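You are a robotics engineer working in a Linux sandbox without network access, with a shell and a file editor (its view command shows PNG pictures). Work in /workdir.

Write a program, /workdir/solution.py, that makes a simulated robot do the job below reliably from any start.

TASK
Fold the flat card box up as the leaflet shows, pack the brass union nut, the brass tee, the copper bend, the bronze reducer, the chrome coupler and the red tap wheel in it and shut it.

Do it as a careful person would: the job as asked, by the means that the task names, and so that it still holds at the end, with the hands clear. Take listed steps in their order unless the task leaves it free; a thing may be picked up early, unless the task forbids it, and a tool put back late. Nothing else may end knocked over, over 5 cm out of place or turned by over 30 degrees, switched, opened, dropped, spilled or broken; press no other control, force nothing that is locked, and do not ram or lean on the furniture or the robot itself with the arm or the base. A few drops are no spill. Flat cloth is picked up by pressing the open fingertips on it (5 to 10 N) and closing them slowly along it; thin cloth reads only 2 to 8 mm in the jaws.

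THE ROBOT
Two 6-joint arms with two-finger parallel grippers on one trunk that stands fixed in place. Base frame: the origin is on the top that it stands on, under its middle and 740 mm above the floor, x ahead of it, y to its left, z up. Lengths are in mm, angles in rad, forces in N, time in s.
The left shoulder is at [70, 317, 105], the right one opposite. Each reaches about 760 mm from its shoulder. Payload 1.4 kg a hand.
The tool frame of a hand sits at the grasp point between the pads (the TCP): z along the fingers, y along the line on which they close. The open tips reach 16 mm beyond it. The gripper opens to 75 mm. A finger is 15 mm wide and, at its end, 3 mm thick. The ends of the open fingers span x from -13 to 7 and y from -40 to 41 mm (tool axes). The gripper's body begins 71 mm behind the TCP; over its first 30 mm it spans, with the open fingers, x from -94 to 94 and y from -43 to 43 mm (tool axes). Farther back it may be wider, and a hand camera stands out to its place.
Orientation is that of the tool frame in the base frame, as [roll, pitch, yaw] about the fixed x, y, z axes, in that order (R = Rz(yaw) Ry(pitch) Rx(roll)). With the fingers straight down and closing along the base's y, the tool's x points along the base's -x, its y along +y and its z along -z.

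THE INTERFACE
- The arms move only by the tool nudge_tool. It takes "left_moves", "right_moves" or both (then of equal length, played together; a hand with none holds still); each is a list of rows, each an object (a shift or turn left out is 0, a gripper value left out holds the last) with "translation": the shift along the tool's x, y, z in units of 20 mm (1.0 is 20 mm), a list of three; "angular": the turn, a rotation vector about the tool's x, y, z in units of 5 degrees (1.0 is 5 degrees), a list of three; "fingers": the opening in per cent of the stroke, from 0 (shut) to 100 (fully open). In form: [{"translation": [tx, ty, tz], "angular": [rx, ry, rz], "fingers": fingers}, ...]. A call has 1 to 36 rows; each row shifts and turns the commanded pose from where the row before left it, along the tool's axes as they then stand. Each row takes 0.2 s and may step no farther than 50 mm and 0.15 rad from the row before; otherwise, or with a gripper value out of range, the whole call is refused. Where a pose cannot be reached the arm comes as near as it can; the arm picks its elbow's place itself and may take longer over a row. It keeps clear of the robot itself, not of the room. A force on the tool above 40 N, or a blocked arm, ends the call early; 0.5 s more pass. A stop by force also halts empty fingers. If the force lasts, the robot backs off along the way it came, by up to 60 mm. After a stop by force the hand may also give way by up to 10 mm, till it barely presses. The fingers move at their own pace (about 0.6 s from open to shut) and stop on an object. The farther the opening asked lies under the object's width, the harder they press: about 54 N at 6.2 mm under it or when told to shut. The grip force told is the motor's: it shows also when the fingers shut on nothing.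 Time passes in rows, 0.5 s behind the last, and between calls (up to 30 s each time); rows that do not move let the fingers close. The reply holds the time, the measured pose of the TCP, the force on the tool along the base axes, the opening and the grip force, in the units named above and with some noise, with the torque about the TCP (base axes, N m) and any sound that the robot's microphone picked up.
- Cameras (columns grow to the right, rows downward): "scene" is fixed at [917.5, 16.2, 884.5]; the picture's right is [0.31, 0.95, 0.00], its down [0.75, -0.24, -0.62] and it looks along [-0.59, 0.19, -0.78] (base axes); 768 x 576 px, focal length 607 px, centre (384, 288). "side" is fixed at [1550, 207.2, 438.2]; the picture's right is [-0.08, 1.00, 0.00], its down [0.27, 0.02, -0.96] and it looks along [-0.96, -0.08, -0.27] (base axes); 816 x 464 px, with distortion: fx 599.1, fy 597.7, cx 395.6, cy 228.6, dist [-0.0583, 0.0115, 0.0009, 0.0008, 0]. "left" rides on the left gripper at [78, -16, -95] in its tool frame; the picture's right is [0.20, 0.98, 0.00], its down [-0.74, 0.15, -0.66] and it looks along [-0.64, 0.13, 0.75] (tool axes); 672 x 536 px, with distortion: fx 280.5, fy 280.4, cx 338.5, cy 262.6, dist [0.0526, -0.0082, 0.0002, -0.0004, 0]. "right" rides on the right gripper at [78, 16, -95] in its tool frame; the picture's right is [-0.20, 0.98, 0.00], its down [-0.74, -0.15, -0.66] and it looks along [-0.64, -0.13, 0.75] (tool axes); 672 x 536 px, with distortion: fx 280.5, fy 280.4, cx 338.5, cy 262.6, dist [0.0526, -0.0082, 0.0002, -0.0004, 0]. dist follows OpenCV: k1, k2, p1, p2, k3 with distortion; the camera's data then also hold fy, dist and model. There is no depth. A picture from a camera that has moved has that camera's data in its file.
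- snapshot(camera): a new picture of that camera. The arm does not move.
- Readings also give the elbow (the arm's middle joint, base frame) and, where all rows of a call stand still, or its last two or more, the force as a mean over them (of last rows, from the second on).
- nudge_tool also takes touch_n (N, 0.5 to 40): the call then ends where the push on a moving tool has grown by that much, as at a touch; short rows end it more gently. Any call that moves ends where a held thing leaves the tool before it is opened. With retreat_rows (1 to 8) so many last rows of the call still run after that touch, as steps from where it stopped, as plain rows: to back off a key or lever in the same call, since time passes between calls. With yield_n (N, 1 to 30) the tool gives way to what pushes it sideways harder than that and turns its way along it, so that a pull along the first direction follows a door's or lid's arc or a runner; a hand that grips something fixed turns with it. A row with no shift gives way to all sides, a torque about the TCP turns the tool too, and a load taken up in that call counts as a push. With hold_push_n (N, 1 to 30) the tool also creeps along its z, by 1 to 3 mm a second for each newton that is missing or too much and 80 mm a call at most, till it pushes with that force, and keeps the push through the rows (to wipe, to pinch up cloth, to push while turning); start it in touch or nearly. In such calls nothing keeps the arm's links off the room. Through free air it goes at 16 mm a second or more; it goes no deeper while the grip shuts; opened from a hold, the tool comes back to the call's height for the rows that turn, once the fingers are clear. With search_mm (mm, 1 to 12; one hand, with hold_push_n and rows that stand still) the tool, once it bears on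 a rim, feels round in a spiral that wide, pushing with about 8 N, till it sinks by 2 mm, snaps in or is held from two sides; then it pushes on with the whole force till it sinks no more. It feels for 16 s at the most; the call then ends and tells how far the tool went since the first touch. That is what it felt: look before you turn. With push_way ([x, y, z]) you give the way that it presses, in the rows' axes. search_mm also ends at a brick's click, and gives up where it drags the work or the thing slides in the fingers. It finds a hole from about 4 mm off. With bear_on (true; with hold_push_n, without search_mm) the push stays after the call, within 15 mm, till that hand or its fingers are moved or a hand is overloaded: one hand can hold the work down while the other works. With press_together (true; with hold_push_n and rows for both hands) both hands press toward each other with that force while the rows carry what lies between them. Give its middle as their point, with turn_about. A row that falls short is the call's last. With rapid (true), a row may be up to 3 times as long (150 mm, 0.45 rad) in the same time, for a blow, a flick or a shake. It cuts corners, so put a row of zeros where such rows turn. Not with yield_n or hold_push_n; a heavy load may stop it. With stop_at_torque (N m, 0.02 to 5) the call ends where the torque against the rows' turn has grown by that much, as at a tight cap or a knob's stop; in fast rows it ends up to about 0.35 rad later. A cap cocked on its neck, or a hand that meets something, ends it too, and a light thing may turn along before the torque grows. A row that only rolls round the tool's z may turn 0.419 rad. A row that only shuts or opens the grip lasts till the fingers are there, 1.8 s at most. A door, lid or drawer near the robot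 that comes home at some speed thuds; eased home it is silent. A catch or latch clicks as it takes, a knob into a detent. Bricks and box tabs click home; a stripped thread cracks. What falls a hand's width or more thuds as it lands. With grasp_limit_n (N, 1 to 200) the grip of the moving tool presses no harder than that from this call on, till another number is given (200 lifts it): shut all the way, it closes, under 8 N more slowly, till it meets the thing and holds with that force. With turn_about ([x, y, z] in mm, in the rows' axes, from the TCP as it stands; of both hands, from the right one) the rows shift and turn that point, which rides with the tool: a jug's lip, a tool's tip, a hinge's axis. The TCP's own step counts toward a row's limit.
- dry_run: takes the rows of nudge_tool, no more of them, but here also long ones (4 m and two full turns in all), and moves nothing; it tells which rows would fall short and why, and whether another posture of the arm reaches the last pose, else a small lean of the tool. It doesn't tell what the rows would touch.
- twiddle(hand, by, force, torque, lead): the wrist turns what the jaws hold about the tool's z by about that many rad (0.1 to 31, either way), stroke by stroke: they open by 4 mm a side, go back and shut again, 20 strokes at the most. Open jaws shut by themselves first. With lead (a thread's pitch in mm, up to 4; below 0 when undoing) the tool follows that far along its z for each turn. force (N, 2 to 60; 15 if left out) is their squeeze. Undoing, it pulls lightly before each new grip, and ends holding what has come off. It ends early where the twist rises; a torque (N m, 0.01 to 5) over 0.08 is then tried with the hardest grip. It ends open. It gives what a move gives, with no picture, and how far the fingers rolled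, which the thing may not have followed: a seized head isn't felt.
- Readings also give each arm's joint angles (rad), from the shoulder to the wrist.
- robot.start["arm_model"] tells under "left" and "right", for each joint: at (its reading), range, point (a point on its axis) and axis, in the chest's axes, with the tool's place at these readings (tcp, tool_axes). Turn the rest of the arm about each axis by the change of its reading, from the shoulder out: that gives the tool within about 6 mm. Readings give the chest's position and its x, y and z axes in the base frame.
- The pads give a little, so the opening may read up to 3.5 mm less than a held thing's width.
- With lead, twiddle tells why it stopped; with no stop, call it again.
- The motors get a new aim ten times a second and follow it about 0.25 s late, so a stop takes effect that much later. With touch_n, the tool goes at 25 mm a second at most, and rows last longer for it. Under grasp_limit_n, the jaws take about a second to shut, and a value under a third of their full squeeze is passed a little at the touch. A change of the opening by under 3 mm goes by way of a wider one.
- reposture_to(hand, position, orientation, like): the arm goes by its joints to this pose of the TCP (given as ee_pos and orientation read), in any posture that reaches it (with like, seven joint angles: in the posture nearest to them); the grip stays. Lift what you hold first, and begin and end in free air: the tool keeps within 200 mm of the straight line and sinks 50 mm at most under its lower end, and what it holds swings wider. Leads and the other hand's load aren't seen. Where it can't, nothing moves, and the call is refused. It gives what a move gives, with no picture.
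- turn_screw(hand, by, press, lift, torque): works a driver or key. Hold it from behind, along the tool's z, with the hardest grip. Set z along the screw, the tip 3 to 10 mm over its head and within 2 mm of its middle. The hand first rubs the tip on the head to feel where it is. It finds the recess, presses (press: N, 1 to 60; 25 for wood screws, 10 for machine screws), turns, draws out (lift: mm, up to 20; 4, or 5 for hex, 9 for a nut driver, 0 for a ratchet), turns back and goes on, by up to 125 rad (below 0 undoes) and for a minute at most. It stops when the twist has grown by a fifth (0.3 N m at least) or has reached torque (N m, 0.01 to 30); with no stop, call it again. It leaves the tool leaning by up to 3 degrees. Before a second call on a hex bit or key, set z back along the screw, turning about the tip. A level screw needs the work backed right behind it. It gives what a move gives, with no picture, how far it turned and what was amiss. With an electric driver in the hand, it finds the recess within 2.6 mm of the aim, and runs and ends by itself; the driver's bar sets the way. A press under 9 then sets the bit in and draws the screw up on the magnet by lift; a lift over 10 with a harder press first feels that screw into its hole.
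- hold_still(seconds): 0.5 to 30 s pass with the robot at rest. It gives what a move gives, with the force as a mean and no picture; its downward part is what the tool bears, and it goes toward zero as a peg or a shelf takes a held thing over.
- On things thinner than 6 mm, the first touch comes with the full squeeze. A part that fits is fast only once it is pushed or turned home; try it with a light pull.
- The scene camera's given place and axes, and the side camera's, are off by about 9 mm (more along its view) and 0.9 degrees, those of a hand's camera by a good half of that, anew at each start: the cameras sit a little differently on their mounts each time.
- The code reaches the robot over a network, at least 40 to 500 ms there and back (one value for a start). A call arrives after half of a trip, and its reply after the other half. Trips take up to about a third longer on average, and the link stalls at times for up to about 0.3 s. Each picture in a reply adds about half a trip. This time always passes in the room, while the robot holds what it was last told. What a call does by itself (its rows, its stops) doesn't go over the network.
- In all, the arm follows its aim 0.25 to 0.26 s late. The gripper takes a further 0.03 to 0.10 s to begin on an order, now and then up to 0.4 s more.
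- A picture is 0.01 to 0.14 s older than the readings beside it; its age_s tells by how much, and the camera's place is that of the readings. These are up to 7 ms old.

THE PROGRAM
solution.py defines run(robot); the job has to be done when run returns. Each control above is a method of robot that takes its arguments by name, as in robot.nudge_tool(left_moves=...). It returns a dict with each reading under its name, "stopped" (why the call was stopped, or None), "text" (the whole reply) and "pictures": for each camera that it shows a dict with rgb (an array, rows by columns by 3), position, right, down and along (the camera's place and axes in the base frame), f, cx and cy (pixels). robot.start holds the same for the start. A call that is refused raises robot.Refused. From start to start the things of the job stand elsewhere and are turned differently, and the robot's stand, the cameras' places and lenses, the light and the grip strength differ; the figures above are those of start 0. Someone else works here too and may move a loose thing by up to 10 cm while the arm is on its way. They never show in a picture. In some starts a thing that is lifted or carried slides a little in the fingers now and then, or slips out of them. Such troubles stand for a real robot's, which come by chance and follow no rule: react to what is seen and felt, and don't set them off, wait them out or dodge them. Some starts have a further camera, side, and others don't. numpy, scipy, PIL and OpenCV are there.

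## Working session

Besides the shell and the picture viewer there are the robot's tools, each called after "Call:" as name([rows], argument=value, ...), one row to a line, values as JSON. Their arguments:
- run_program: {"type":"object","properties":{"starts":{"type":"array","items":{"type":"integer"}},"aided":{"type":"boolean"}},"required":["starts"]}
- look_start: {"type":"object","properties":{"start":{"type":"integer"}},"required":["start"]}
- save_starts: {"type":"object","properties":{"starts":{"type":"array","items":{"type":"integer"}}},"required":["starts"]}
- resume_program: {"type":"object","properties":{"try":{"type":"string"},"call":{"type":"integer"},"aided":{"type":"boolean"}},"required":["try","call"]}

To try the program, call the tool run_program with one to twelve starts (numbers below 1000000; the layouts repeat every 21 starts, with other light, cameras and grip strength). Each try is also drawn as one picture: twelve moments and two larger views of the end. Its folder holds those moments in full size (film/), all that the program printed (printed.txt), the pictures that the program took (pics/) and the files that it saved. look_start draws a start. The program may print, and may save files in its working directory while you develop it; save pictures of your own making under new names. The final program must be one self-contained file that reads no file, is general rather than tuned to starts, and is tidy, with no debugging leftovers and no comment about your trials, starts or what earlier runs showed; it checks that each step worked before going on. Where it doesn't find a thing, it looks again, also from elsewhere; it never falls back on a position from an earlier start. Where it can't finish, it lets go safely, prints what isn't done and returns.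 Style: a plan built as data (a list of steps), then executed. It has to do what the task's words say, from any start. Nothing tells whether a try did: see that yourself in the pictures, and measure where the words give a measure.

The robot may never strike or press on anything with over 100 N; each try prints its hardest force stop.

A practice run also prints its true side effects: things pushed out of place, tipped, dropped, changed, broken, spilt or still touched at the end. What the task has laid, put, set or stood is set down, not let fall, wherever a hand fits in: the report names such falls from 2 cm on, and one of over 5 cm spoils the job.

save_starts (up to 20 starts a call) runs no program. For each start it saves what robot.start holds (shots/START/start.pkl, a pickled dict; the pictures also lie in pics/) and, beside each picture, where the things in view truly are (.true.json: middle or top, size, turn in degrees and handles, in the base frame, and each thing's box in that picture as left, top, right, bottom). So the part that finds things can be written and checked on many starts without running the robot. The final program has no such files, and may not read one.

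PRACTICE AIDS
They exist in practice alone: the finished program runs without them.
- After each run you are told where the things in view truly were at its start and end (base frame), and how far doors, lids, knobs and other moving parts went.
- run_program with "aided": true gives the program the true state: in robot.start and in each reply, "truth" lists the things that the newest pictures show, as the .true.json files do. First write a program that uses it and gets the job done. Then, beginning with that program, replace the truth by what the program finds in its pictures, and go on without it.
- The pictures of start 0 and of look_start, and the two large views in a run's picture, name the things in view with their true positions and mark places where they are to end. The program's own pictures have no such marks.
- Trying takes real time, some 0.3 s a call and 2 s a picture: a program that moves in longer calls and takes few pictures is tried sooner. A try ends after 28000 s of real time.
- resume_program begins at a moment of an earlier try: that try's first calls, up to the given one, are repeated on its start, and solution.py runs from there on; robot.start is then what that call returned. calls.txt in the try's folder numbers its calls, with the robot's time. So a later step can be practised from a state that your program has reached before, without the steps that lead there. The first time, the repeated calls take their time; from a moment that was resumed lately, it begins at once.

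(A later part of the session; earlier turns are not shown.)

```bash
cd /workdir; python3 -c "
import cv2, numpy as np
im=cv2.imread('shots/11/pics/000_scene.png')
src=np.float32([[-62,428],[187,243],[290,372],[134,565]])
dst=np.float32([[30,30],[1470,30],[1470,1070],[30,1070]])
a=cv2.warpPerspective(im,cv2.getPerspectiveTransform(src,dst),(1500,1100),flags=cv2.INTER_LANCZOS4)
cv2.imwrite('v/leaf.png',a)
im=cv2.imread('shots/0/pics/000_side.png')
cv2.imwrite('v/grip.png',np.hstack([cv2.resize(im[80:240,130:270],None,fx=5,fy=5,interpolation=cv2.INTER_CUBIC),cv2.resize(im[70:230,540:680],None,fx=5,fy=5,interpolation=cv2.INTER_CUBIC)]))
"
```

```text
(no output)
```

View /workdir/v/leaf.png

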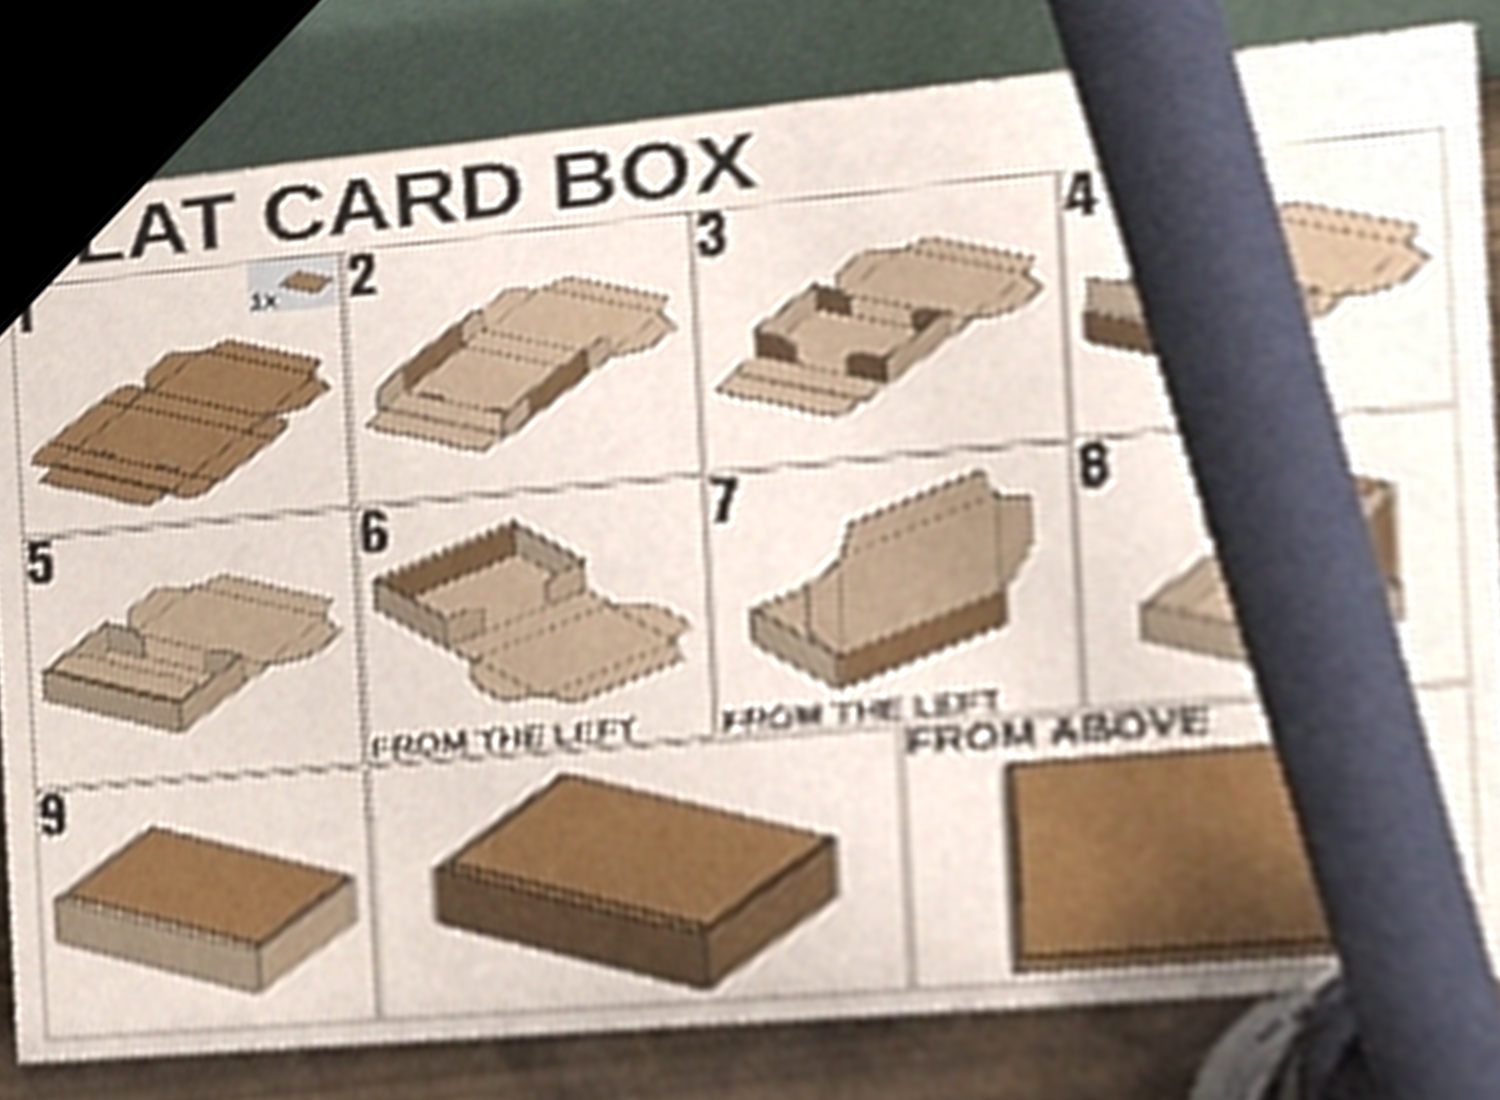

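View /workdir/v/grip.png

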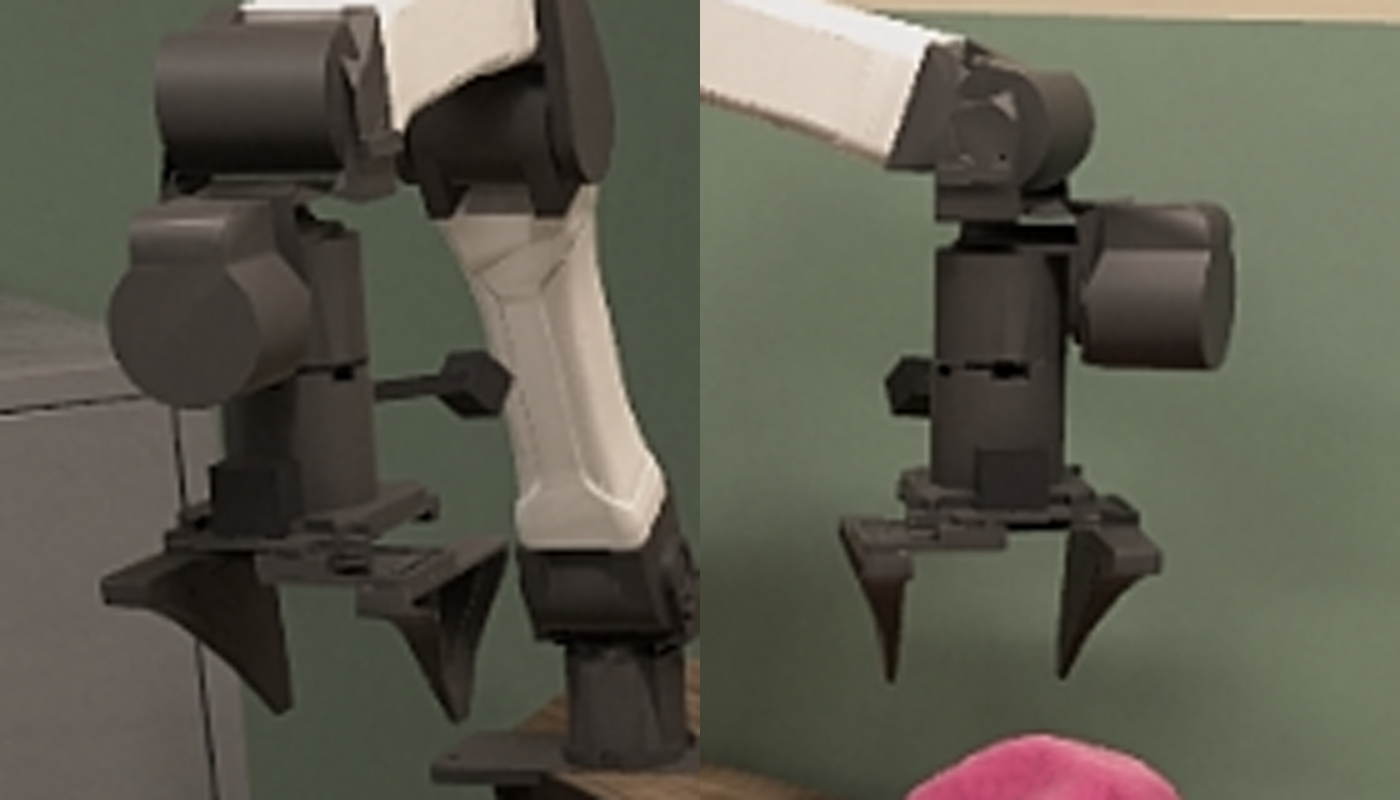

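```bash
cd /workdir
cat > geo.py <<'E'
import numpy as np, cv2, json, pickle
from scipy.spatial.transform import Rotation as Rot
def load_pic(path):
    p=json.load(open(path[:-4]+'.json')); p['rgb']=cv2.imread(path)[:,:,::-1].copy(); return p
def campose(p):
    R=np.array([p['right'],p['down'],p['along']],float).T
    u,_,v=np.linalg.svd(R); T=np.eye(4); T[:3,:3]=u@v; T[:3,3]=p['position']; return T
def project(p,T,X):
    c=(np.asarray(X,float)-T[:3,3])@T[:3,:3]
    z=np.maximum(c[...,2],1e-3); x=c[...,0]/z; y=c[...,1]/z
    d=p.get('dist')
    if d is not None:
        r2=np.minimum(x*x+y*y,3.5); k=1+d[0]*r2+d[1]*r2*r2+d[4]*r2**3
        x,y=x*k+2*d[2]*x*y+d[3]*(r2+2*x*x), y*k+d[2]*(r2+2*y*y)+2*d[3]*x*y
    return np.stack([p['f']*x+p['cx'],p.get('fy',p['f'])*y+p['cy']],-1)
def boxT(c,yaw):
    T=np.eye(4); T[:3,:3]=Rot.from_euler('z',yaw,degrees=True).as_matrix(); T[:2,3]=c[:2]; return T
def topview(p,T,B,x0,x1,y0,y1,s,z=3):
    xs,ys=np.meshgrid(np.arange(x0,x1,1/s),np.arange(y1,y0,-1/s))
    X=np.stack([xs,ys,np.full_like(xs,z)],-1)@B[:3,:3].T+B[:3,3]
    uv=project(p,T,X).astype(np.float32)
    return cv2.remap(p['rgb'],uv[...,0],uv[...,1],cv2.INTER_CUBIC)
def truth(i):
    T={}
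    for c in ['scene','side','left','right']:
        for t in json.load(open(f'/workdir/shots/{i}/pics/000_{c}.true.json'))['things']: T[t['name']]=t
    return T
E
python3 -c "
from geo import *
ims=[]
for i in [0,1,4,5,12,17]:
    p=load_pic(f'shots/{i}/pics/000_scene.png')
    im=topview(p,campose(p),boxT([0,0],0),-300,900,-450,750,0.5,0)[:,:,::-1].copy()
    for k in range(-300,900,100):
        cv2.line(im,((k+300)//2,0),((k+300)//2,600),(0,255,255) if k==0 else (200,200,200),1)
    for k in range(-400,800,100):
        cv2.line(im,(0,(750-k)//2),(600,(750-k)//2),(0,255,255) if k==0 else (200,200,200),1)
    ims.append(im)
cv2.imwrite('v/a.png',np.vstack([np.hstack(ims[:3]),np.hstack(ims[3:])]))
"
```

```text
(no output)
```

View /workdir/v/a.png

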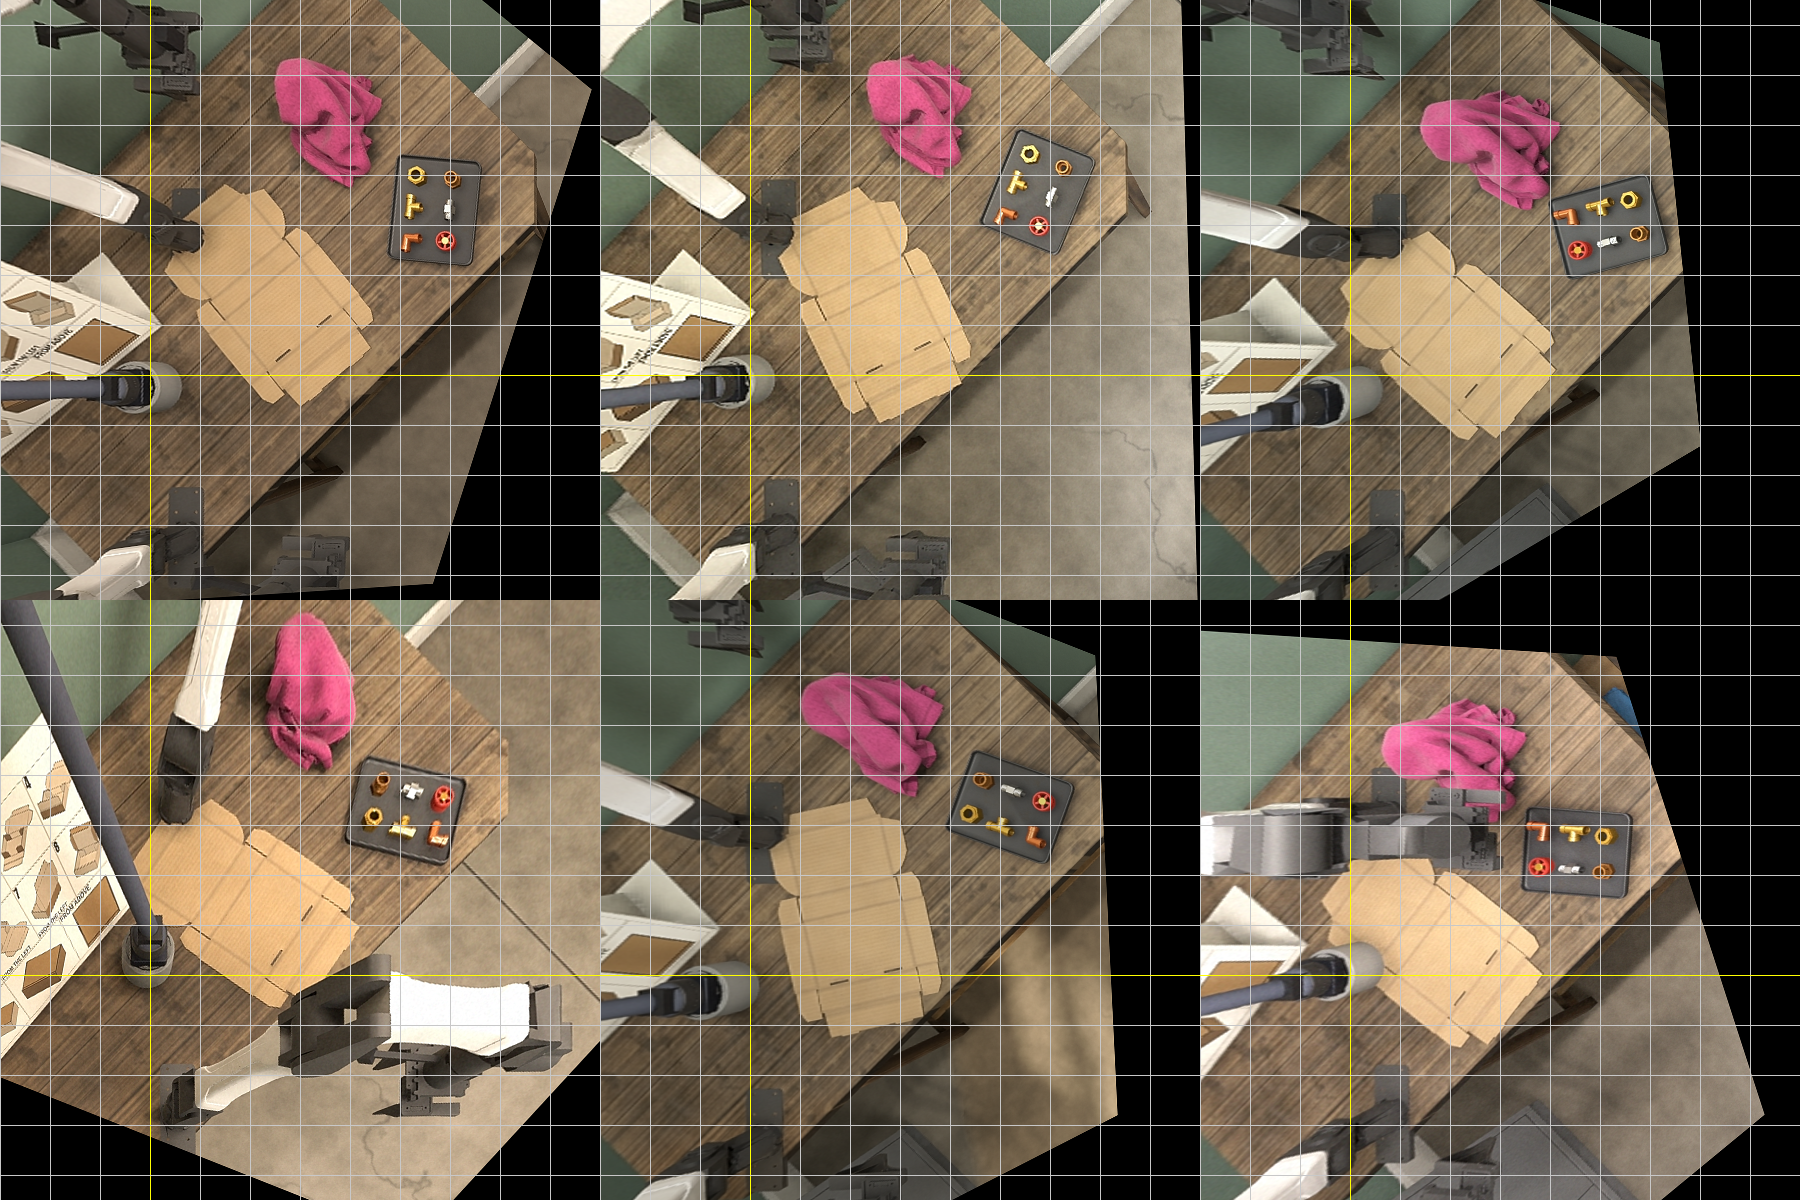

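```bash
cd /workdir; cat > mot.py <<'E'
import numpy as np, pickle, time, os
from scipy.spatial.transform import Rotation as Rot, Slerp
D=np.radians
def rot(ax,deg): return Rot.from_euler(ax,deg,degrees=True).as_matrix()
def rv(v): return Rot.from_rotvec(v).as_matrix()
def lg(R): return Rot.from_matrix(R).as_rotvec()
def mk(p,R=np.eye(3)):
    T=np.eye(4); T[:3,:3]=R; T[:3,3]=p; return T
inv=np.linalg.inv
DOWN=np.diag([-1.,1,-1])
def hand(head,pitch=0,roll=0):
    "heading (deg) = way the camera looks; pitch>0 fingers lean forward; roll>0 fingers lean to the left"
    return rot('z',head)@rot('y',-pitch)@rot('x',roll)@DOWN
class Kin:
    def __init__(s,m,chest):
        k=[0,1,3,4,5,6]
        s.at=np.array(m['at'])[k]; s.ax=np.array(m['axis'])[k]; s.ax/=np.linalg.norm(s.ax,axis=1)[:,None]
        s.pt=np.array(m['point'])[k]+chest; s.rng=np.array(m['range'])[k]
        u,_,v=np.linalg.svd(np.array(m['tool_axes']).T); s.T0=mk(np.array(m['tcp'])+chest,u@v)
    def fk(s,q,full=False):
        T=np.eye(4); A=[];P=[]
        for a,p,d in zip(s.ax,s.pt,np.asarray(q)-s.at):
            A.append(T[:3,:3]@a);P.append(T[:3,:3]@p+T[:3,3])
            R=rv(a*d); T=T@mk(p-R@p,R)
        T=T@s.T0
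        return (T,np.array(A),np.array(P)) if full else T
    def jac(s,q):
        T,A,P=s.fk(q,True); return T,np.vstack([np.cross(A,T[:3,3]-P).T,A.T])
    def ik(s,G,q=None,n=60):
        if q is None:
            d=G[:2,3]-s.pt[0,:2]; q=np.array([np.arctan2(d[1],d[0])*s.ax[0,2],0.5,1.4,1.0,1.57,0.])
            T=s.fk(q); q[5]=np.clip(lg(G[:3,:3]@T[:3,:3].T)@s.fk(q,True)[1][5],-2,2)
        q=np.array(q,float); W=np.r_[1,1,1,200,200,200.]
        for i in range(n):
            T,J=s.jac(q); e=np.r_[G[:3,3]-T[:3,3],lg(G[:3,:3]@T[:3,:3].T)]*W
            if np.linalg.norm(e)<0.05: break
            J=J*W[:,None]; dq=np.linalg.solve(J.T@J+25*np.eye(6),J.T@e)
            q=np.clip(q+dq*min(1,0.4/np.abs(dq).max()),s.rng[:,0],s.rng[:,1])
        return q,np.linalg.norm(e)
def read(r,h): return mk(r[h+'_ee_pos'],Rot.from_euler('xyz',r[h+'_orientation']).as_matrix())
def joints(r,h): return np.array(r[h+'_joint angles'])[[0,1,3,4,5,6]]
def lerp(A,B,t): return mk(A[:3,3]*(1-t)+B[:3,3]*t,rv(lg(B[:3,:3]@A[:3,:3].T)*t)@A[:3,:3])
def span(A,B,step,turn): return max(np.linalg.norm(A[:3,3]-B[:3,3])/step,np.linalg.norm(lg(A[:3,:3].T@B[:3,:3]))/turn)
H=('left','right')
np.set_printoptions(precision=1,suppress=True,linewidth=200)
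class Rig:
    def __init__(s,robot):
        s.robot=robot; s.r=robot.start; s.log=[]
        s.cmd={h:read(s.r,h) for h in H}
        if 'arm_model' in s.r: s.kin={h:Kin(s.r['arm_model'][h],np.array(s.r['chest position'])) for h in H}
    def at(s,h): return read(s.r,h)
    def q(s,h): return joints(s.r,h)
    def play(s,paths,grip={},**kw):
        n=max(len(p) for p in paths.values())
        for i in range(0,n,36):
            a={}
            for h,p in paths.items():
                rows=[]
                for j in range(i,min(n,i+36)):
                    G=p[min(j,len(p)-1)]; d=inv(s.cmd[h])@G
                    row={'translation':(d[:3,3]/20).tolist(),'angular':(lg(d[:3,:3])/D(5)).tolist()}
                    if h in grip: row['fingers']=float(grip[h])/0.75
                    rows.append(row); s.cmd[h]=G
                a[h+'_moves']=rows
            s.r=s.robot.nudge_tool(**a,**kw)
            short=[l for l in s.r['text'].split('\n') if 'out of reach' in l or 'sound' in l or 'short' in l]
            if short: print('!!',short)
            if s.r['stopped']: print('STOP',s.r['stopped'])
            if s.r['stopped'] or any('reach' in l for l in short):
                for h in paths: s.cmd[h]=s.at(h)
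                return False
        return True
    def go(s,step=30,turn=0.12,grip={},opt={},**way):
        way={h:(w if isinstance(w,list) else [w]) for h,w in way.items()}
        paths={h:[] for h in way}; cur={h:s.cmd[h] for h in way}
        for k in range(max(len(w) for w in way.values())):
            nxt={h:w[min(k,len(w)-1)] for h,w in way.items()}
            n=max(1,int(np.ceil(max(span(cur[h],nxt[h],step,turn) for h in way)-1e-6)))
            for h in way: paths[h]+=[lerp(cur[h],nxt[h],(i+1)/n) for i in range(n)]
            cur=nxt
        return s.play(paths,grip,**opt)
    def grip(s,**g): return s.play({h:[s.cmd[h]] for h in g},g)
    def snap(s,c):
        r=s.robot.snapshot(camera=c); p=r['pictures'][c]
        s.log.append(dict(cam=c,pic=p,r={k:v for k,v in s.r.items() if k not in('pictures',)},cmd=dict(s.cmd),truth=r.get('truth')))
        s.truth=r.get('truth'); return p
    def save(s): pickle.dump(s.log,open('log.pkl','wb'))
E
cat > /tmp/t.py <<'E'
import sys; sys.path.insert(0,'/workdir')
from mot import *
st=pickle.load(open('/workdir/shots/0/start.pkl','rb'))
K={h:Kin(st['arm_model'][h],np.array(st['chest position'])) for h in H}
np.set_printoptions(precision=3,suppress=True,linewidth=200)
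for h in H:
    print(K[h].fk(joints(st,h))-read(st,h))
    T,A,P=K[h].fk([0,0,np.pi/2,np.pi/2,np.pi/2,0],True); print(T,A,P,sep='\n')
for pitch in (-30,-15,0,15,30,45,60,75,90):
    o=[]
    for r in (100,150,200,250,300,350,400,450,500,550,600):
        ok=[z for z in range(0,500,10) if K['right'].ik(mk([60+r,-300,z],hand(0,pitch)))[1]<1]
        o.append((r,ok[0],ok[-1]) if ok else (r,))
    print(pitch,o)
E
python3 /tmp/t.py
```

```text
[[ 0.    -0.     0.001 -0.034]
 [-0.     0.    -0.001  0.167]
 [-0.001 -0.001 -0.     0.085]
 [ 0.     0.     0.     0.   ]]
[[ -1.      0.     -0.    280.805]
 [  0.      1.      0.    300.031]
 [  0.      0.     -1.    188.851]
 [  0.      0.      0.      1.   ]]
[[ 0.  0. -1.]
 [ 0.  1.  0.]
 [ 0.  1.  0.]
 [ 0.  1. -0.]
 [ 1.  0. -0.]
 [ 0. -0.  1.]]
[[ 59.8   300.1    64.2  ]
 [ 79.814 300.087 105.1  ]
 [ 79.782 300.045 369.128]
 [324.809 300.074 429.162]
 [364.334 300.118 355.123]
 [324.807 300.076 319.856]]
[[-0.     0.     0.001  0.156]
 [ 0.    -0.     0.    -0.33 ]
 [-0.001  0.    -0.     0.23 ]
 [ 0.     0.     0.     0.   ]]
[[  -1.      -0.       0.     280.744]
 [  -0.       1.       0.    -299.863]
 [  -0.       0.      -1.     188.856]
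 [   0.       0.       0.       1.   ]]
[[ 0.  0.  1.]
 [-0.  1.  0.]
 [-0.  1.  0.]
 [-0.  1. -0.]
 [-1. -0.  0.]
 [ 0.  0. -1.]]
[[  59.8   -299.9     64.2  ]
 [  79.801 -299.854  105.1  ]
 [  79.77  -299.912  369.103]
 [ 324.787 -299.842  429.111]
 [ 364.258 -299.84   355.112]
 [ 324.83  -299.843  319.807]]
-30 [(100, 0, 100), (150, 0, 100), (200, 0, 80), (250, 0, 50), (300, 0, 10), (350,), (400,), (450,), (500,), (550,), (600,)]
-15 [(100, 0, 120), (150, 0, 130), (200, 0, 130), (250, 0, 120), (300, 0, 90), (350, 0, 60), (400,), (450,), (500,), (550,), (600,)]
0 [(100, 0, 150), (150, 0, 170), (200, 0, 180), (250, 0, 170), (300, 0, 160), (350, 0, 140), (400, 0, 110), (450, 0, 50), (500,), (550,), (600,)]
15 [(100, 0, 180), (150, 0, 210), (200, 0, 230), (250, 0, 230), (300, 0, 230), (350, 0, 220), (400, 0, 200), (450, 0, 160), (500, 0, 90), (550,), (600,)]
30 [(100, 0, 220), (150, 0, 260), (200, 0, 290), (250, 0, 300), (300, 0, 300), (350, 0, 300), (400, 0, 280), (450, 0, 250), (500, 0, 200), (550, 0, 130), (600, 0, 10)]
45 [(100, 60, 290), (150, 0, 330), (200, 0, 360), (250, 0, 370), (300, 0, 370), (350, 0, 370), (400, 0, 350), (450, 0, 330), (500, 0, 290), (550, 0, 240), (600, 0, 170)]
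60 [(100, 160, 370), (150, 100, 410), (200, 40, 430), (250, 20, 440), (300, 0, 450), (350, 0, 440), (400, 0, 420), (450, 0, 400), (500, 0, 370), (550, 0, 330), (600, 0, 280)]
75 [(100, 230, 460), (150, 200, 490), (200, 130, 490), (250, 90, 490), (300, 70, 490), (350, 0, 490), (400, 0, 490), (450, 0, 470), (500, 0, 440), (550, 0, 410), (600, 0, 370)]
90 [(100, 300, 490), (150, 270, 490), (200, 220, 490), (250, 150, 490), (300, 140, 490), (350, 90, 490), (400, 80, 490), (450, 60, 490), (500, 20, 490), (550, 0, 480), (600, 0, 450)]
```

```bash
cd /workdir; cat > solution.py <<'E'
import sys; sys.path.insert(0,'/workdir')
from mot import *
def run(robot):
    g=Rig(robot)
    def az(h,p): d=np.array(p[:2])-g.kin[h].pt[0,:2]; return np.degrees(np.arctan2(d[1],d[0]))
    def P(h,p,dh=0,pitch=0,roll=0):
        T=mk(p,rot('z',az(h,p))@rot('y',-pitch)@rot('x',roll)@hand(dh))
        q,e=g.kin[h].ik(T)
        if e>1: print('unreach',h,p,e)
        return T
    g.go(left=[P('left',[190,500,190],0,10),P('left',[300,380,200],0,15),P('left',[280,200,170])],step=40)
    L=[([280,200,170],0,0,0),([250,140,160],0,0,0),([200,130,120],0,-10,0),([300,70,110],0,0,0),([300,70,110],70,0,0),([300,70,110],-70,0,0),
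       ([250,140,80],90,0,0),([250,140,80],-90,0,0),([250,140,80],0,0,25),([250,140,80],0,0,-25),([330,160,60],0,0,0),([200,40,60],0,0,0),([250,140,160],0,0,0),([250,140,160],45,15,0)]
    for a in L:
        g.go(left=P('left',*a)); g.snap('left'); print(a,g.at('left')[:3,3],np.degrees(lg(g.at('left')[:3,:3]@g.cmd['left'][:3,:3].T)),g.r['left_contact_force'])
    g.go(left=P('left',[300,330,200],0,15),right=[P('right',[350,-100,160],0,10)])
    L=[([280,0,150],0,5,0),([250,80,150],0,15,0),([200,40,120],0,0,0),([300,30,110],0,5,0),([300,30,110],70,5,0),([300,30,110],-70,5,0),
       ([230,80,80],90,10,0),([230,80,80],-90,10,0),([230,80,80],0,10,25),([230,80,80],0,10,-25),([330,100,60],0,20,0),([180,0,60],0,0,0),([250,80,150],0,15,0),([250,80,150],45,25,0)]
    for a in L:
        g.go(right=P('right',*a)); g.snap('right'); print(a,g.at('right')[:3,3],np.degrees(lg(g.at('right')[:3,:3]@g.cmd['right'][:3,:3].T)),g.r['right_contact_force'])
    g.go(right=P('right',[250,30,100],0,30),left=P('left',[280,200,100],0,0))
    for dh in (0,45,90):
        g.go(left=P('left',[280,200,100],dh,0)); g.snap('right')
    g.grip(left=0,right=0); g.snap('right'); g.snap('left'); g.snap('scene')
    g.save()
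E
```

```text
(no output)
```

Call:
run_program(starts=[0])

```text
start 0: the program ran to its end; ended at 104 s after 69 calls; force stops 0; side effects: none; picture: runs/003_start0/film.png
truly, at the start (base frame, mm): flat card box middle [255.0, 144.0, 2.0], turned 40.0 degrees; brass union nut middle [527.0, 415.0, 12.0], turned -96.0 degrees; flat card box inside top [254.0, 145.0, 3.0], turned 40.0 degrees; brass tee middle [520.0, 353.0, 14.0], turned -96.0 degrees; copper bend middle [514.0, 283.0, 13.0], turned -96.0 degrees; bronze reducer middle [597.0, 408.0, 14.0], turned -96.0 degrees; chrome coupler middle [591.0, 346.0, 14.0], turned -96.0 degrees; red tap wheel middle [585.0, 284.0, 13.0], turned -96.0 degrees; pink t-shirt middle [361.0, 523.0, 35.0], its own corners (two of the hem, then the upper outer ends) [[415.0, 462.0, 2.0], [349.0, 503.0, 1.0], [419.0, 604.0, 1.0], [353.0, 428.0, 3.0]], the middle of its top edge [334.0, 625.0, 2.0], 17% lying open; flat card box right lid wing middle [223.0, 353.0, 2.0], turned to 0.0 degrees (shut 90.0, open 0.0); flat card box lid flap middle [89.0, 344.0, 2.0], turned to 0.0 degrees (shut 90.0, open 0.0); flat card box lid middle [141.0, 281.0, 2.0], turned to -0.0 degrees (shut 90.0, open 0.0); flat card box right back ear middle [289.0, 290.0, 2.0], turned to 0.0 degrees (shut 90.0, open 0.0); flat card box inner wall middle [346.0, 34.0, 2.0], turned to 0.0 degrees (shut 90.0, open 0.0); flat card box back wall middle [197.0, 214.0, 2.0], turned to -0.0 degrees (shut 90.0, open 0.0); flat card box left front ear middle [224.0, -5.0, 2.0], turned to -0.0 degrees (shut 90.0, open 0.0)
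truly, at the end (base frame, mm): flat card box middle [255.0, 144.0, 2.0], turned 40.0 degrees; brass union nut middle [527.0, 415.0, 12.0], turned -96.0 degrees; flat card box inside top [254.0, 145.0, 3.0], turned 40.0 degrees; brass tee middle [520.0, 353.0, 14.0], turned -96.0 degrees; copper bend middle [514.0, 283.0, 13.0], turned -96.0 degrees; bronze reducer middle [597.0, 408.0, 14.0], turned -96.0 degrees; chrome coupler middle [591.0, 346.0, 14.0], turned -96.0 degrees; red tap wheel middle [585.0, 284.0, 13.0], turned -96.0 degrees; flat card box left front ear middle [224.0, -5.0, 2.0], turned to -0.0 degrees (shut 90.0, open 0.0); flat card box right side middle [347.0, 220.0, 2.0], turned to 0.0 degrees (shut 90.0, open 0.0); flat card box front wall middle [314.0, 73.0, 2.0], turned to -0.0 degrees (shut 90.0, open 0.0); flat card box wall top middle [330.0, 53.0, 2.0], turned to -0.0 degrees (shut 90.0, open 0.0); flat card box back wall middle [197.0, 214.0, 2.0], turned to -0.0 degrees (shut 90.0, open 0.0); flat card box left side middle [163.0, 68.0, 2.0], turned to 0.0 degrees (shut 90.0, open 0.0); flat card box inner wall middle [346.0, 34.0, 2.0], turned to 0.0 degrees (shut 90.0, open 0.0); flat card box right back ear middle [289.0, 290.0, 2.0], turned to 0.0 degrees (shut 90.0, open 0.0)
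truly, parts that move: flat card box right lid wing turns from 90 (shut) to 0 (open) degrees: 0 at the start, 0 to 0 on the way, 0 at the end; flat card box lid flap turns from 90 (shut) to 0 (open) degrees: 0 at the start, 0 to 0 on the way, 0 at the end; flat card box lid turns from 90 (shut) to 0 (open) degrees: -0 at the start, -0 to -0 on the way, -0 at the end; flat card box right back ear turns from 90 (shut) to 0 (open) degrees: 0 at the start, 0 to 0 on the way, 0 at the end; flat card box inner wall turns from 90 (shut) to 0 (open) degrees: 0 at the start, 0 to 0 on the way, 0 at the end; flat card box back wall turns from 90 (shut) to 0 (open) degrees: -0 at the start, -0 to -0 on the way, -0 at the end; flat card box left front ear turns from 90 (shut) to 0 (open) degrees: -0 at the start, -0 to -0 on the way, -0 at the end; flat card box right side turns from 90 (shut) to 0 (open) degrees: 0 at the start, 0 to 0 on the way, 0 at the end
([280, 200, 170], 0, 0, 0) [278.8 202.6 168.7] [-0.  -0.2  0.1] [-0.6, 1.3, -0.3]
([250, 140, 160], 0, 0, 0) [249.2 144.  161.6] [-0.  -0.2  0.1] [0.4, 0.0, 0.5]
([200, 130, 120], 0, -10, 0) [202.4 131.6 124.5] [-0.3 -0.5  0.1] [0.7, -1.1, 1.2]
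([300, 70, 110], 0, 0, 0) [297.5  70.7 110.4] [ 0.2  0.2 -0.3] [-2.6, 2.4, -1.4]
([300, 70, 110], 70, 0, 0) [299.   68.  108.9] [ 0.3  0.3 -0.9] [2.0, -1.7, 1.3]
([300, 70, 110], -70, 0, 0) [301.7  71.6 108.5] [0.4 0.3 0.7] [2.0, -2.8, 1.9]
([250, 140, 80], 90, 0, 0) [249.7 139.4  82. ] [-0.   0.3 -0.8] [1.4, -1.1, -0.6]
([250, 140, 80], -90, 0, 0) [253.1 138.5  81.3] [-0.1  0.1  0.4] [0.3, -0.9, 1.5]
([250, 140, 80], 0, 0, 25) [247.7 140.3  80.7] [-0.6  0.3 -1. ] [-1.6, 2.1, -1.1]
([250, 140, 80], 0, 0, -25) [251.  140.   82.9] [ 0.1 -0.9 -0.1] [-1.9, 0.2, 0.1]
([330, 160, 60], 0, 0, 0) [326.6 162.7  62.1] [-0.4  0.8 -0.5] [-3.3, 1.5, -1.0]
([200, 40, 60], 0, 0, 0) [199.9  39.4  62.4] [-0.5  0.1 -0.1] [-1.3, 3.5, -0.8]
([250, 140, 160], 0, 0, 0) [248.9 140.7 155.3] [ 0.1  0.6 -0.4] [-1.8, 0.4, -2.1]
([250, 140, 160], 45, 15, 0) [249.6 139.7 162.1] [ 0.2  0.4 -1. ] [1.9, -1.5, 2.0]
([280, 0, 150], 0, 5, 0) [280.3  -2.6 150.4] [ 0.6 -0.  -0.5] [-2.3, -2.8, -2.7]
([250, 80, 150], 0, 15, 0) [249.9  75.6 152.6] [-0.3  0.4 -0.5] [-1.9, -4.5, -2.8]
([200, 40, 120], 0, 0, 0) [202.5  42.3 123.4] [ 1.1 -0.2 -0.4] [-0.4, -0.7, 0.0]
([300, 30, 110], 0, 5, 0) [296.2  28.9 112.5] [-0.1  0.2  0.5] [-3.1, -3.0, -0.9]
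([300, 30, 110], 70, 5, 0) [301.1  29.6 105.9] [-0.3  0.6 -0.8] [0.9, 3.0, 0.7]
([300, 30, 110], -70, 5, 0) [300.   29.8 106.8] [-0.8  0.2  0.7] [3.7, 5.2, 0.9]
([230, 80, 80], 90, 10, 0) [233.6  78.1  76.5] [-0.9 -0.  -0.9] [2.3, 2.6, 0.2]
([230, 80, 80], -90, 10, 0) [229.7  79.7  77.3] [-0.7  0.2  0.5] [0.9, 3.0, 0.7]
([230, 80, 80], 0, 10, 25) [230.8  78.4  82. ] [-0.  -0.5 -0.7] [0.2, 0.0, -0.3]
([230, 80, 80], 0, 10, -25) [229.6  78.1  81.4] [0.6 0.5 0.1] [-0.6, -3.6, -0.7]
([330, 100, 60], 0, 20, 0) [326.6  95.6  63.5] [-0.3  0.  -0.1] [-3.3, -3.5, -0.9]
([180, 0, 60], 0, 0, 0) [184.9   2.5  57.9] [-0.  -0.1 -0.1] [1.3, 2.4, 0.9]
([250, 80, 150], 0, 15, 0) [248.8  76.5 152.7] [ 0.2 -0.3  0.2] [-3.0, -3.3, -2.3]
([250, 80, 150], 45, 25, 0) [251.9  79.2 147.6] [-0.5  0.4 -0.7] [2.6, 2.1, 1.5]
```

```bash
cd /workdir; cat > mont.py <<'E'
import cv2, numpy as np, sys, glob
def mont(ims,cols,out,w=None):
    if w: ims=[cv2.resize(i,(w,int(w*i.shape[0]/i.shape[1])),interpolation=cv2.INTER_AREA) for i in ims]
    h=max(i.shape[0] for i in ims); w=max(i.shape[1] for i in ims)
    rows=(len(ims)+cols-1)//cols; M=np.zeros((rows*h,cols*w,3),np.uint8)
    for k,i in enumerate(ims): M[k//cols*h:k//cols*h+i.shape[0],k%cols*w:k%cols*w+i.shape[1]]=i
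    cv2.imwrite(out,M)
if __name__=='__main__':
    cols,w=int(sys.argv[1]),int(sys.argv[2]); ims=[]
    for f in sys.argv[3:]:
        i=cv2.imread(f); cv2.putText(i,f.split('/')[-1][:-4],(5,22),0,0.7,(0,255,255),2); ims.append(i)
    mont(ims,cols,'/workdir/v/a.png',w)
E
ls runs/003_start0/pics/*.png | tr '\n' ' '; python3 mont.py 3 560 $(ls runs/003_start0/pics/*.png | sed -n '6p;7p;8p;20p;33p;34p;35p;36p;37p')
```

```text
runs/003_start0/pics/000_left.png runs/003_start0/pics/000_right.png runs/003_start0/pics/000_scene.png runs/003_start0/pics/000_side.png runs/003_start0/pics/004_left.png runs/003_start0/pics/006_left.png runs/003_start0/pics/008_left.png runs/003_start0/pics/011_left.png runs/003_start0/pics/013_left.png runs/003_start0/pics/016_left.png runs/003_start0/pics/019_left.png runs/003_start0/pics/022_left.png runs/003_start0/pics/024_left.png runs/003_start0/pics/027_left.png runs/003_start0/pics/029_left.png runs/003_start0/pics/031_left.png runs/003_start0/pics/034_left.png runs/003_start0/pics/036_left.png runs/003_start0/pics/040_right.png runs/003_start0/pics/042_right.png runs/003_start0/pics/044_right.png runs/003_start0/pics/047_right.png runs/003_start0/pics/049_right.png runs/003_start0/pics/052_right.png runs/003_start0/pics/055_right.png runs/003_start0/pics/058_right.png runs/003_start0/pics/060_right.png runs/003_start0/pics/063_right.png runs/003_start0/pics/065_right.png runs/003_start0/pics/067_right.png runs/003_start0/pics/070_right.png runs/003_start0/pics/072_right.png runs/003_start0/pics/076_right.png runs/003_start0/pics/078_right.png runs/003_start0/pics/081_right.png runs/003_start0/pics/083_right.png runs/003_start0/pics/084_left.png runs/003_start0/pics/085_scene.png 
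```

View /workdir/v/a.png

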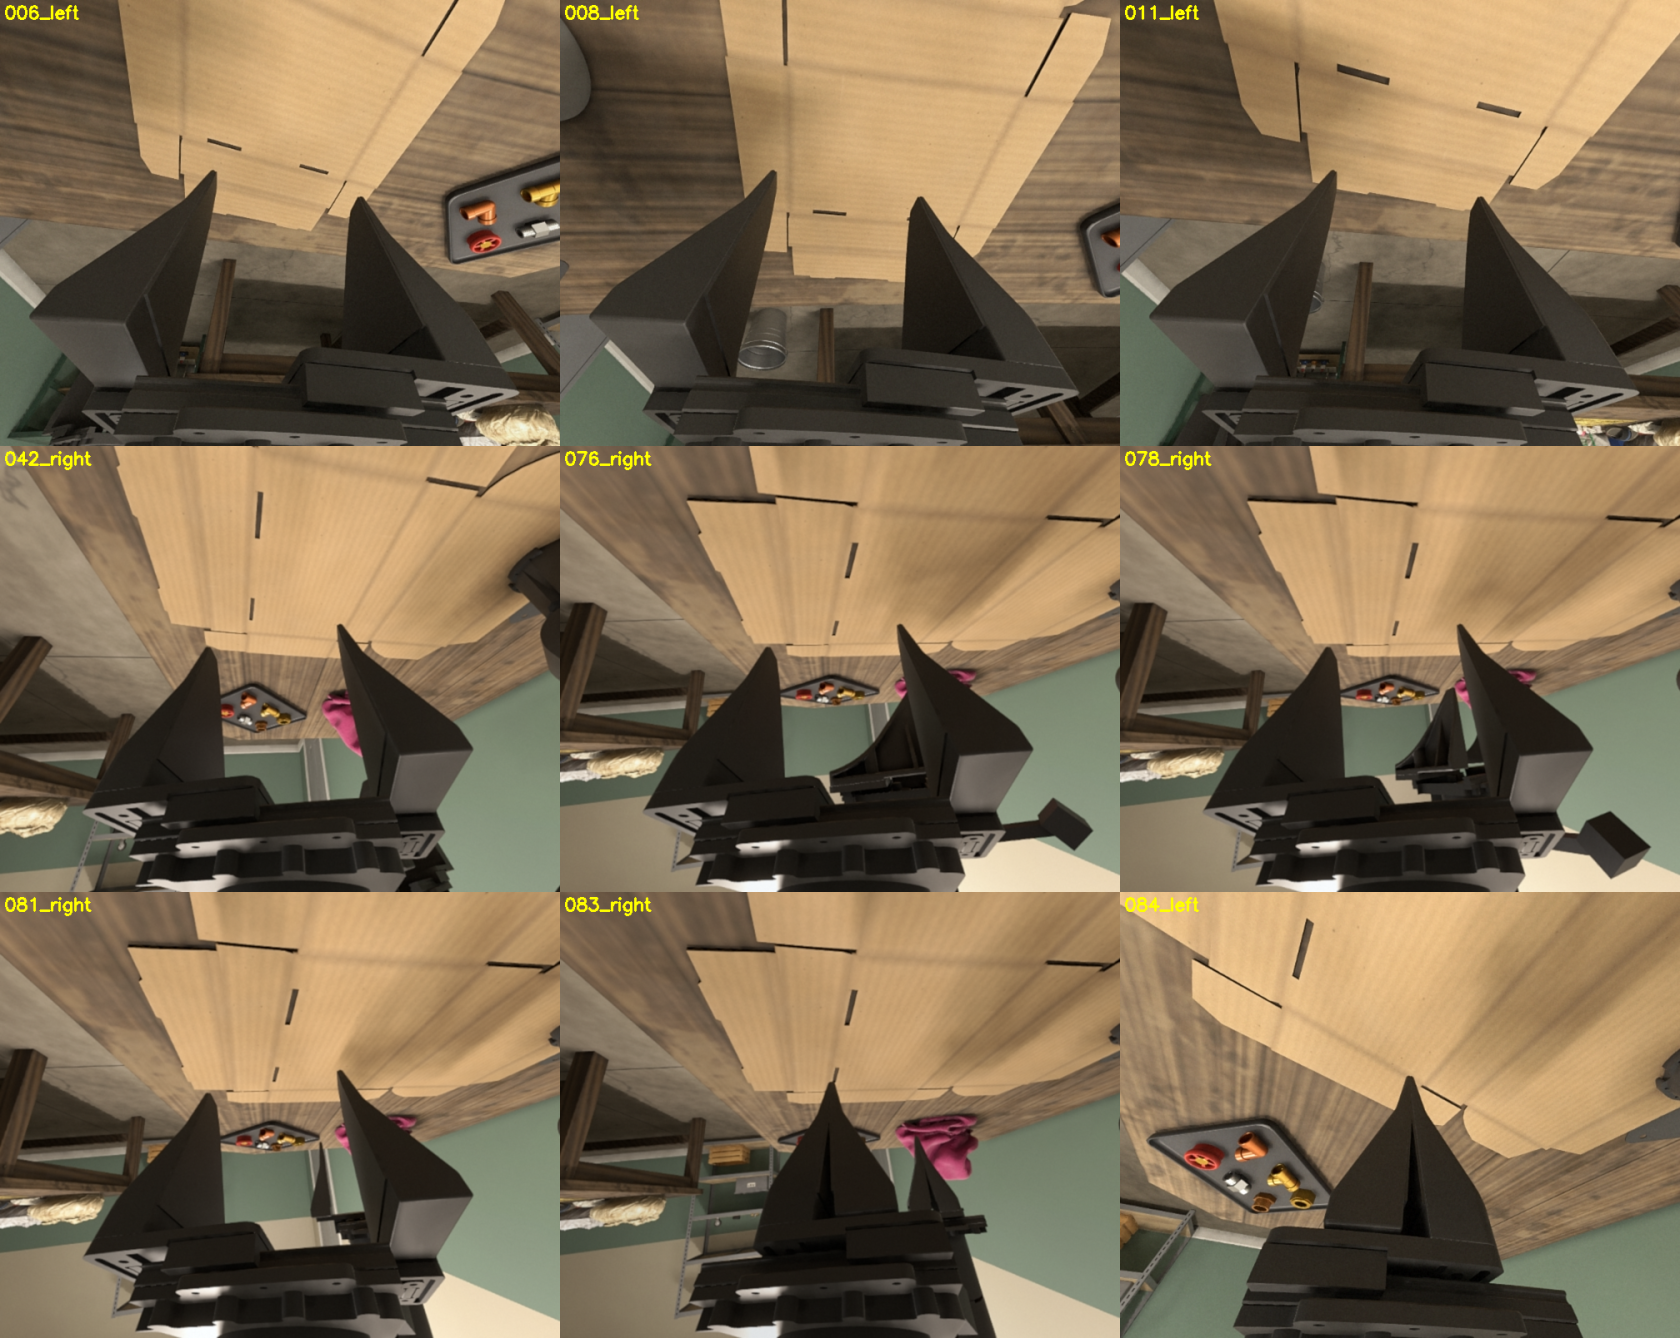

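```bash
cd /workdir; python3 -c "
from geo import *
i=12
p=load_pic(f'shots/{i}/pics/000_scene.png'); b=truth(i)['flat card box']
s=3
im=topview(p,campose(p),boxT(b['centre'],b['yaw']),-170,170,-190,300,s,3)[:,:,::-1].copy()
for k in range(-160,170,20):
    cv2.line(im,((k+170)*s,0),((k+170)*s,2000),(255,0,0) if k%100==0 else (200,160,160),1)
for k in range(-180,300,20):
    cv2.line(im,(0,(300-k)*s),(2000,(300-k)*s),(255,0,0) if k%100==0 else (200,160,160),1)
cv2.imwrite('v/a.png',im)
"
```

```text
(no output)
```

View /workdir/v/a.png

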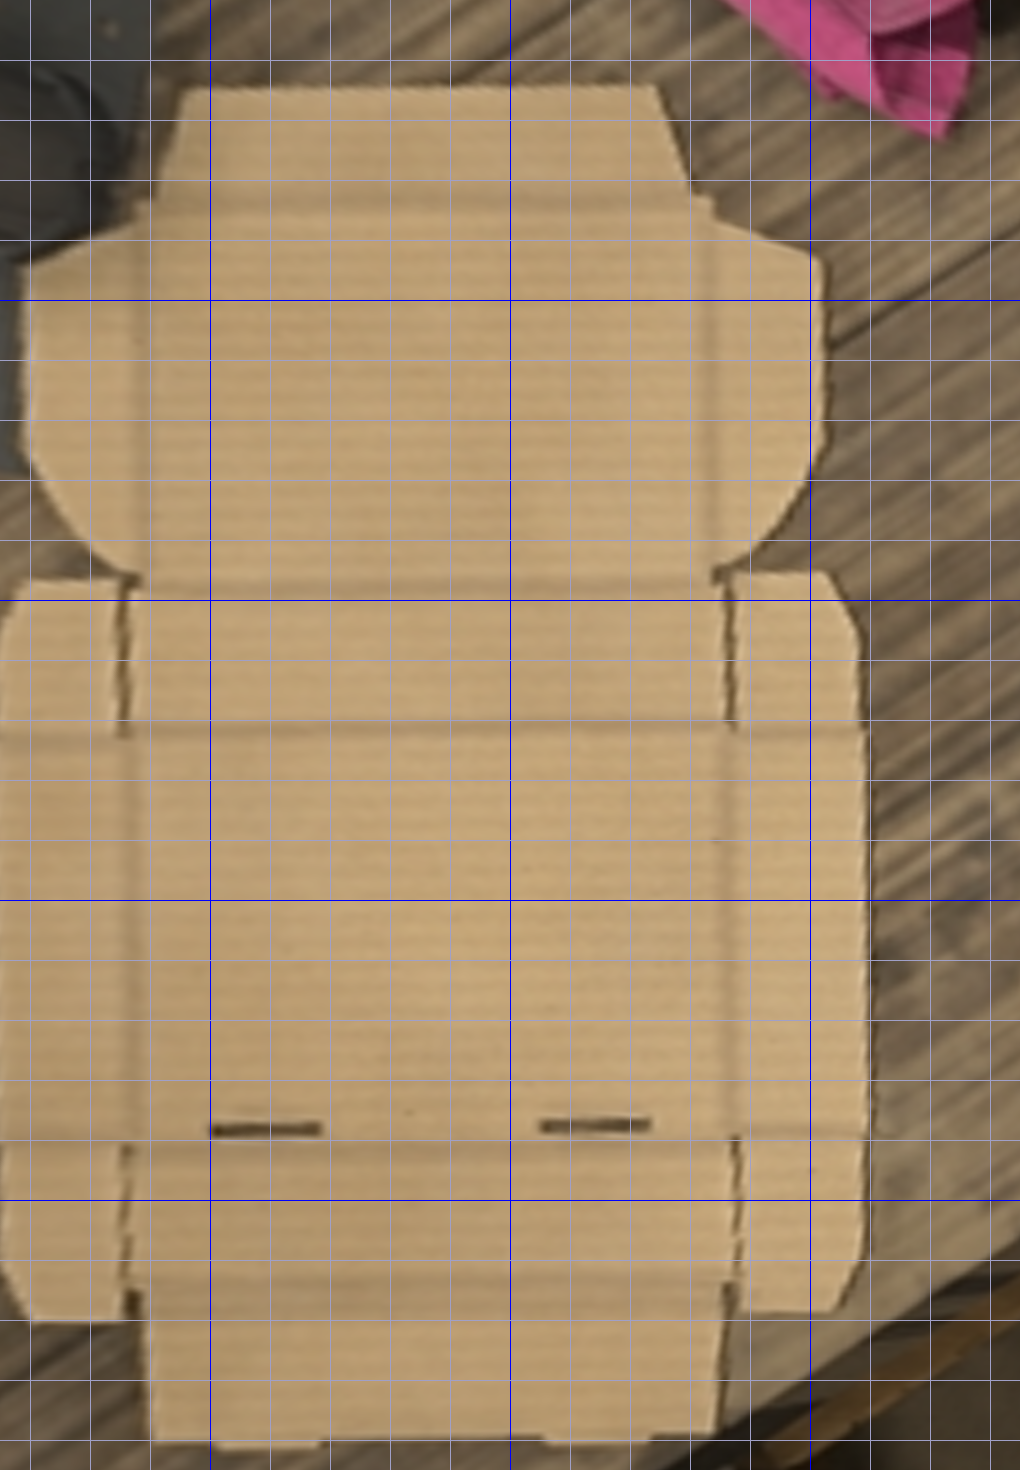

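```bash
cd /workdir; python3 -c "
import cv2,numpy as np
a=cv2.imread('runs/003_start0/pics/029_left.png')[0:260,60:660]
b=cv2.imread('runs/003_start0/pics/067_right.png')[0:260,30:630]
cv2.imwrite('v/a.png',cv2.resize(np.vstack([a,b]),None,fx=2.6,fy=2.6,interpolation=cv2.INTER_CUBIC))
"
```

```text
(no output)
```

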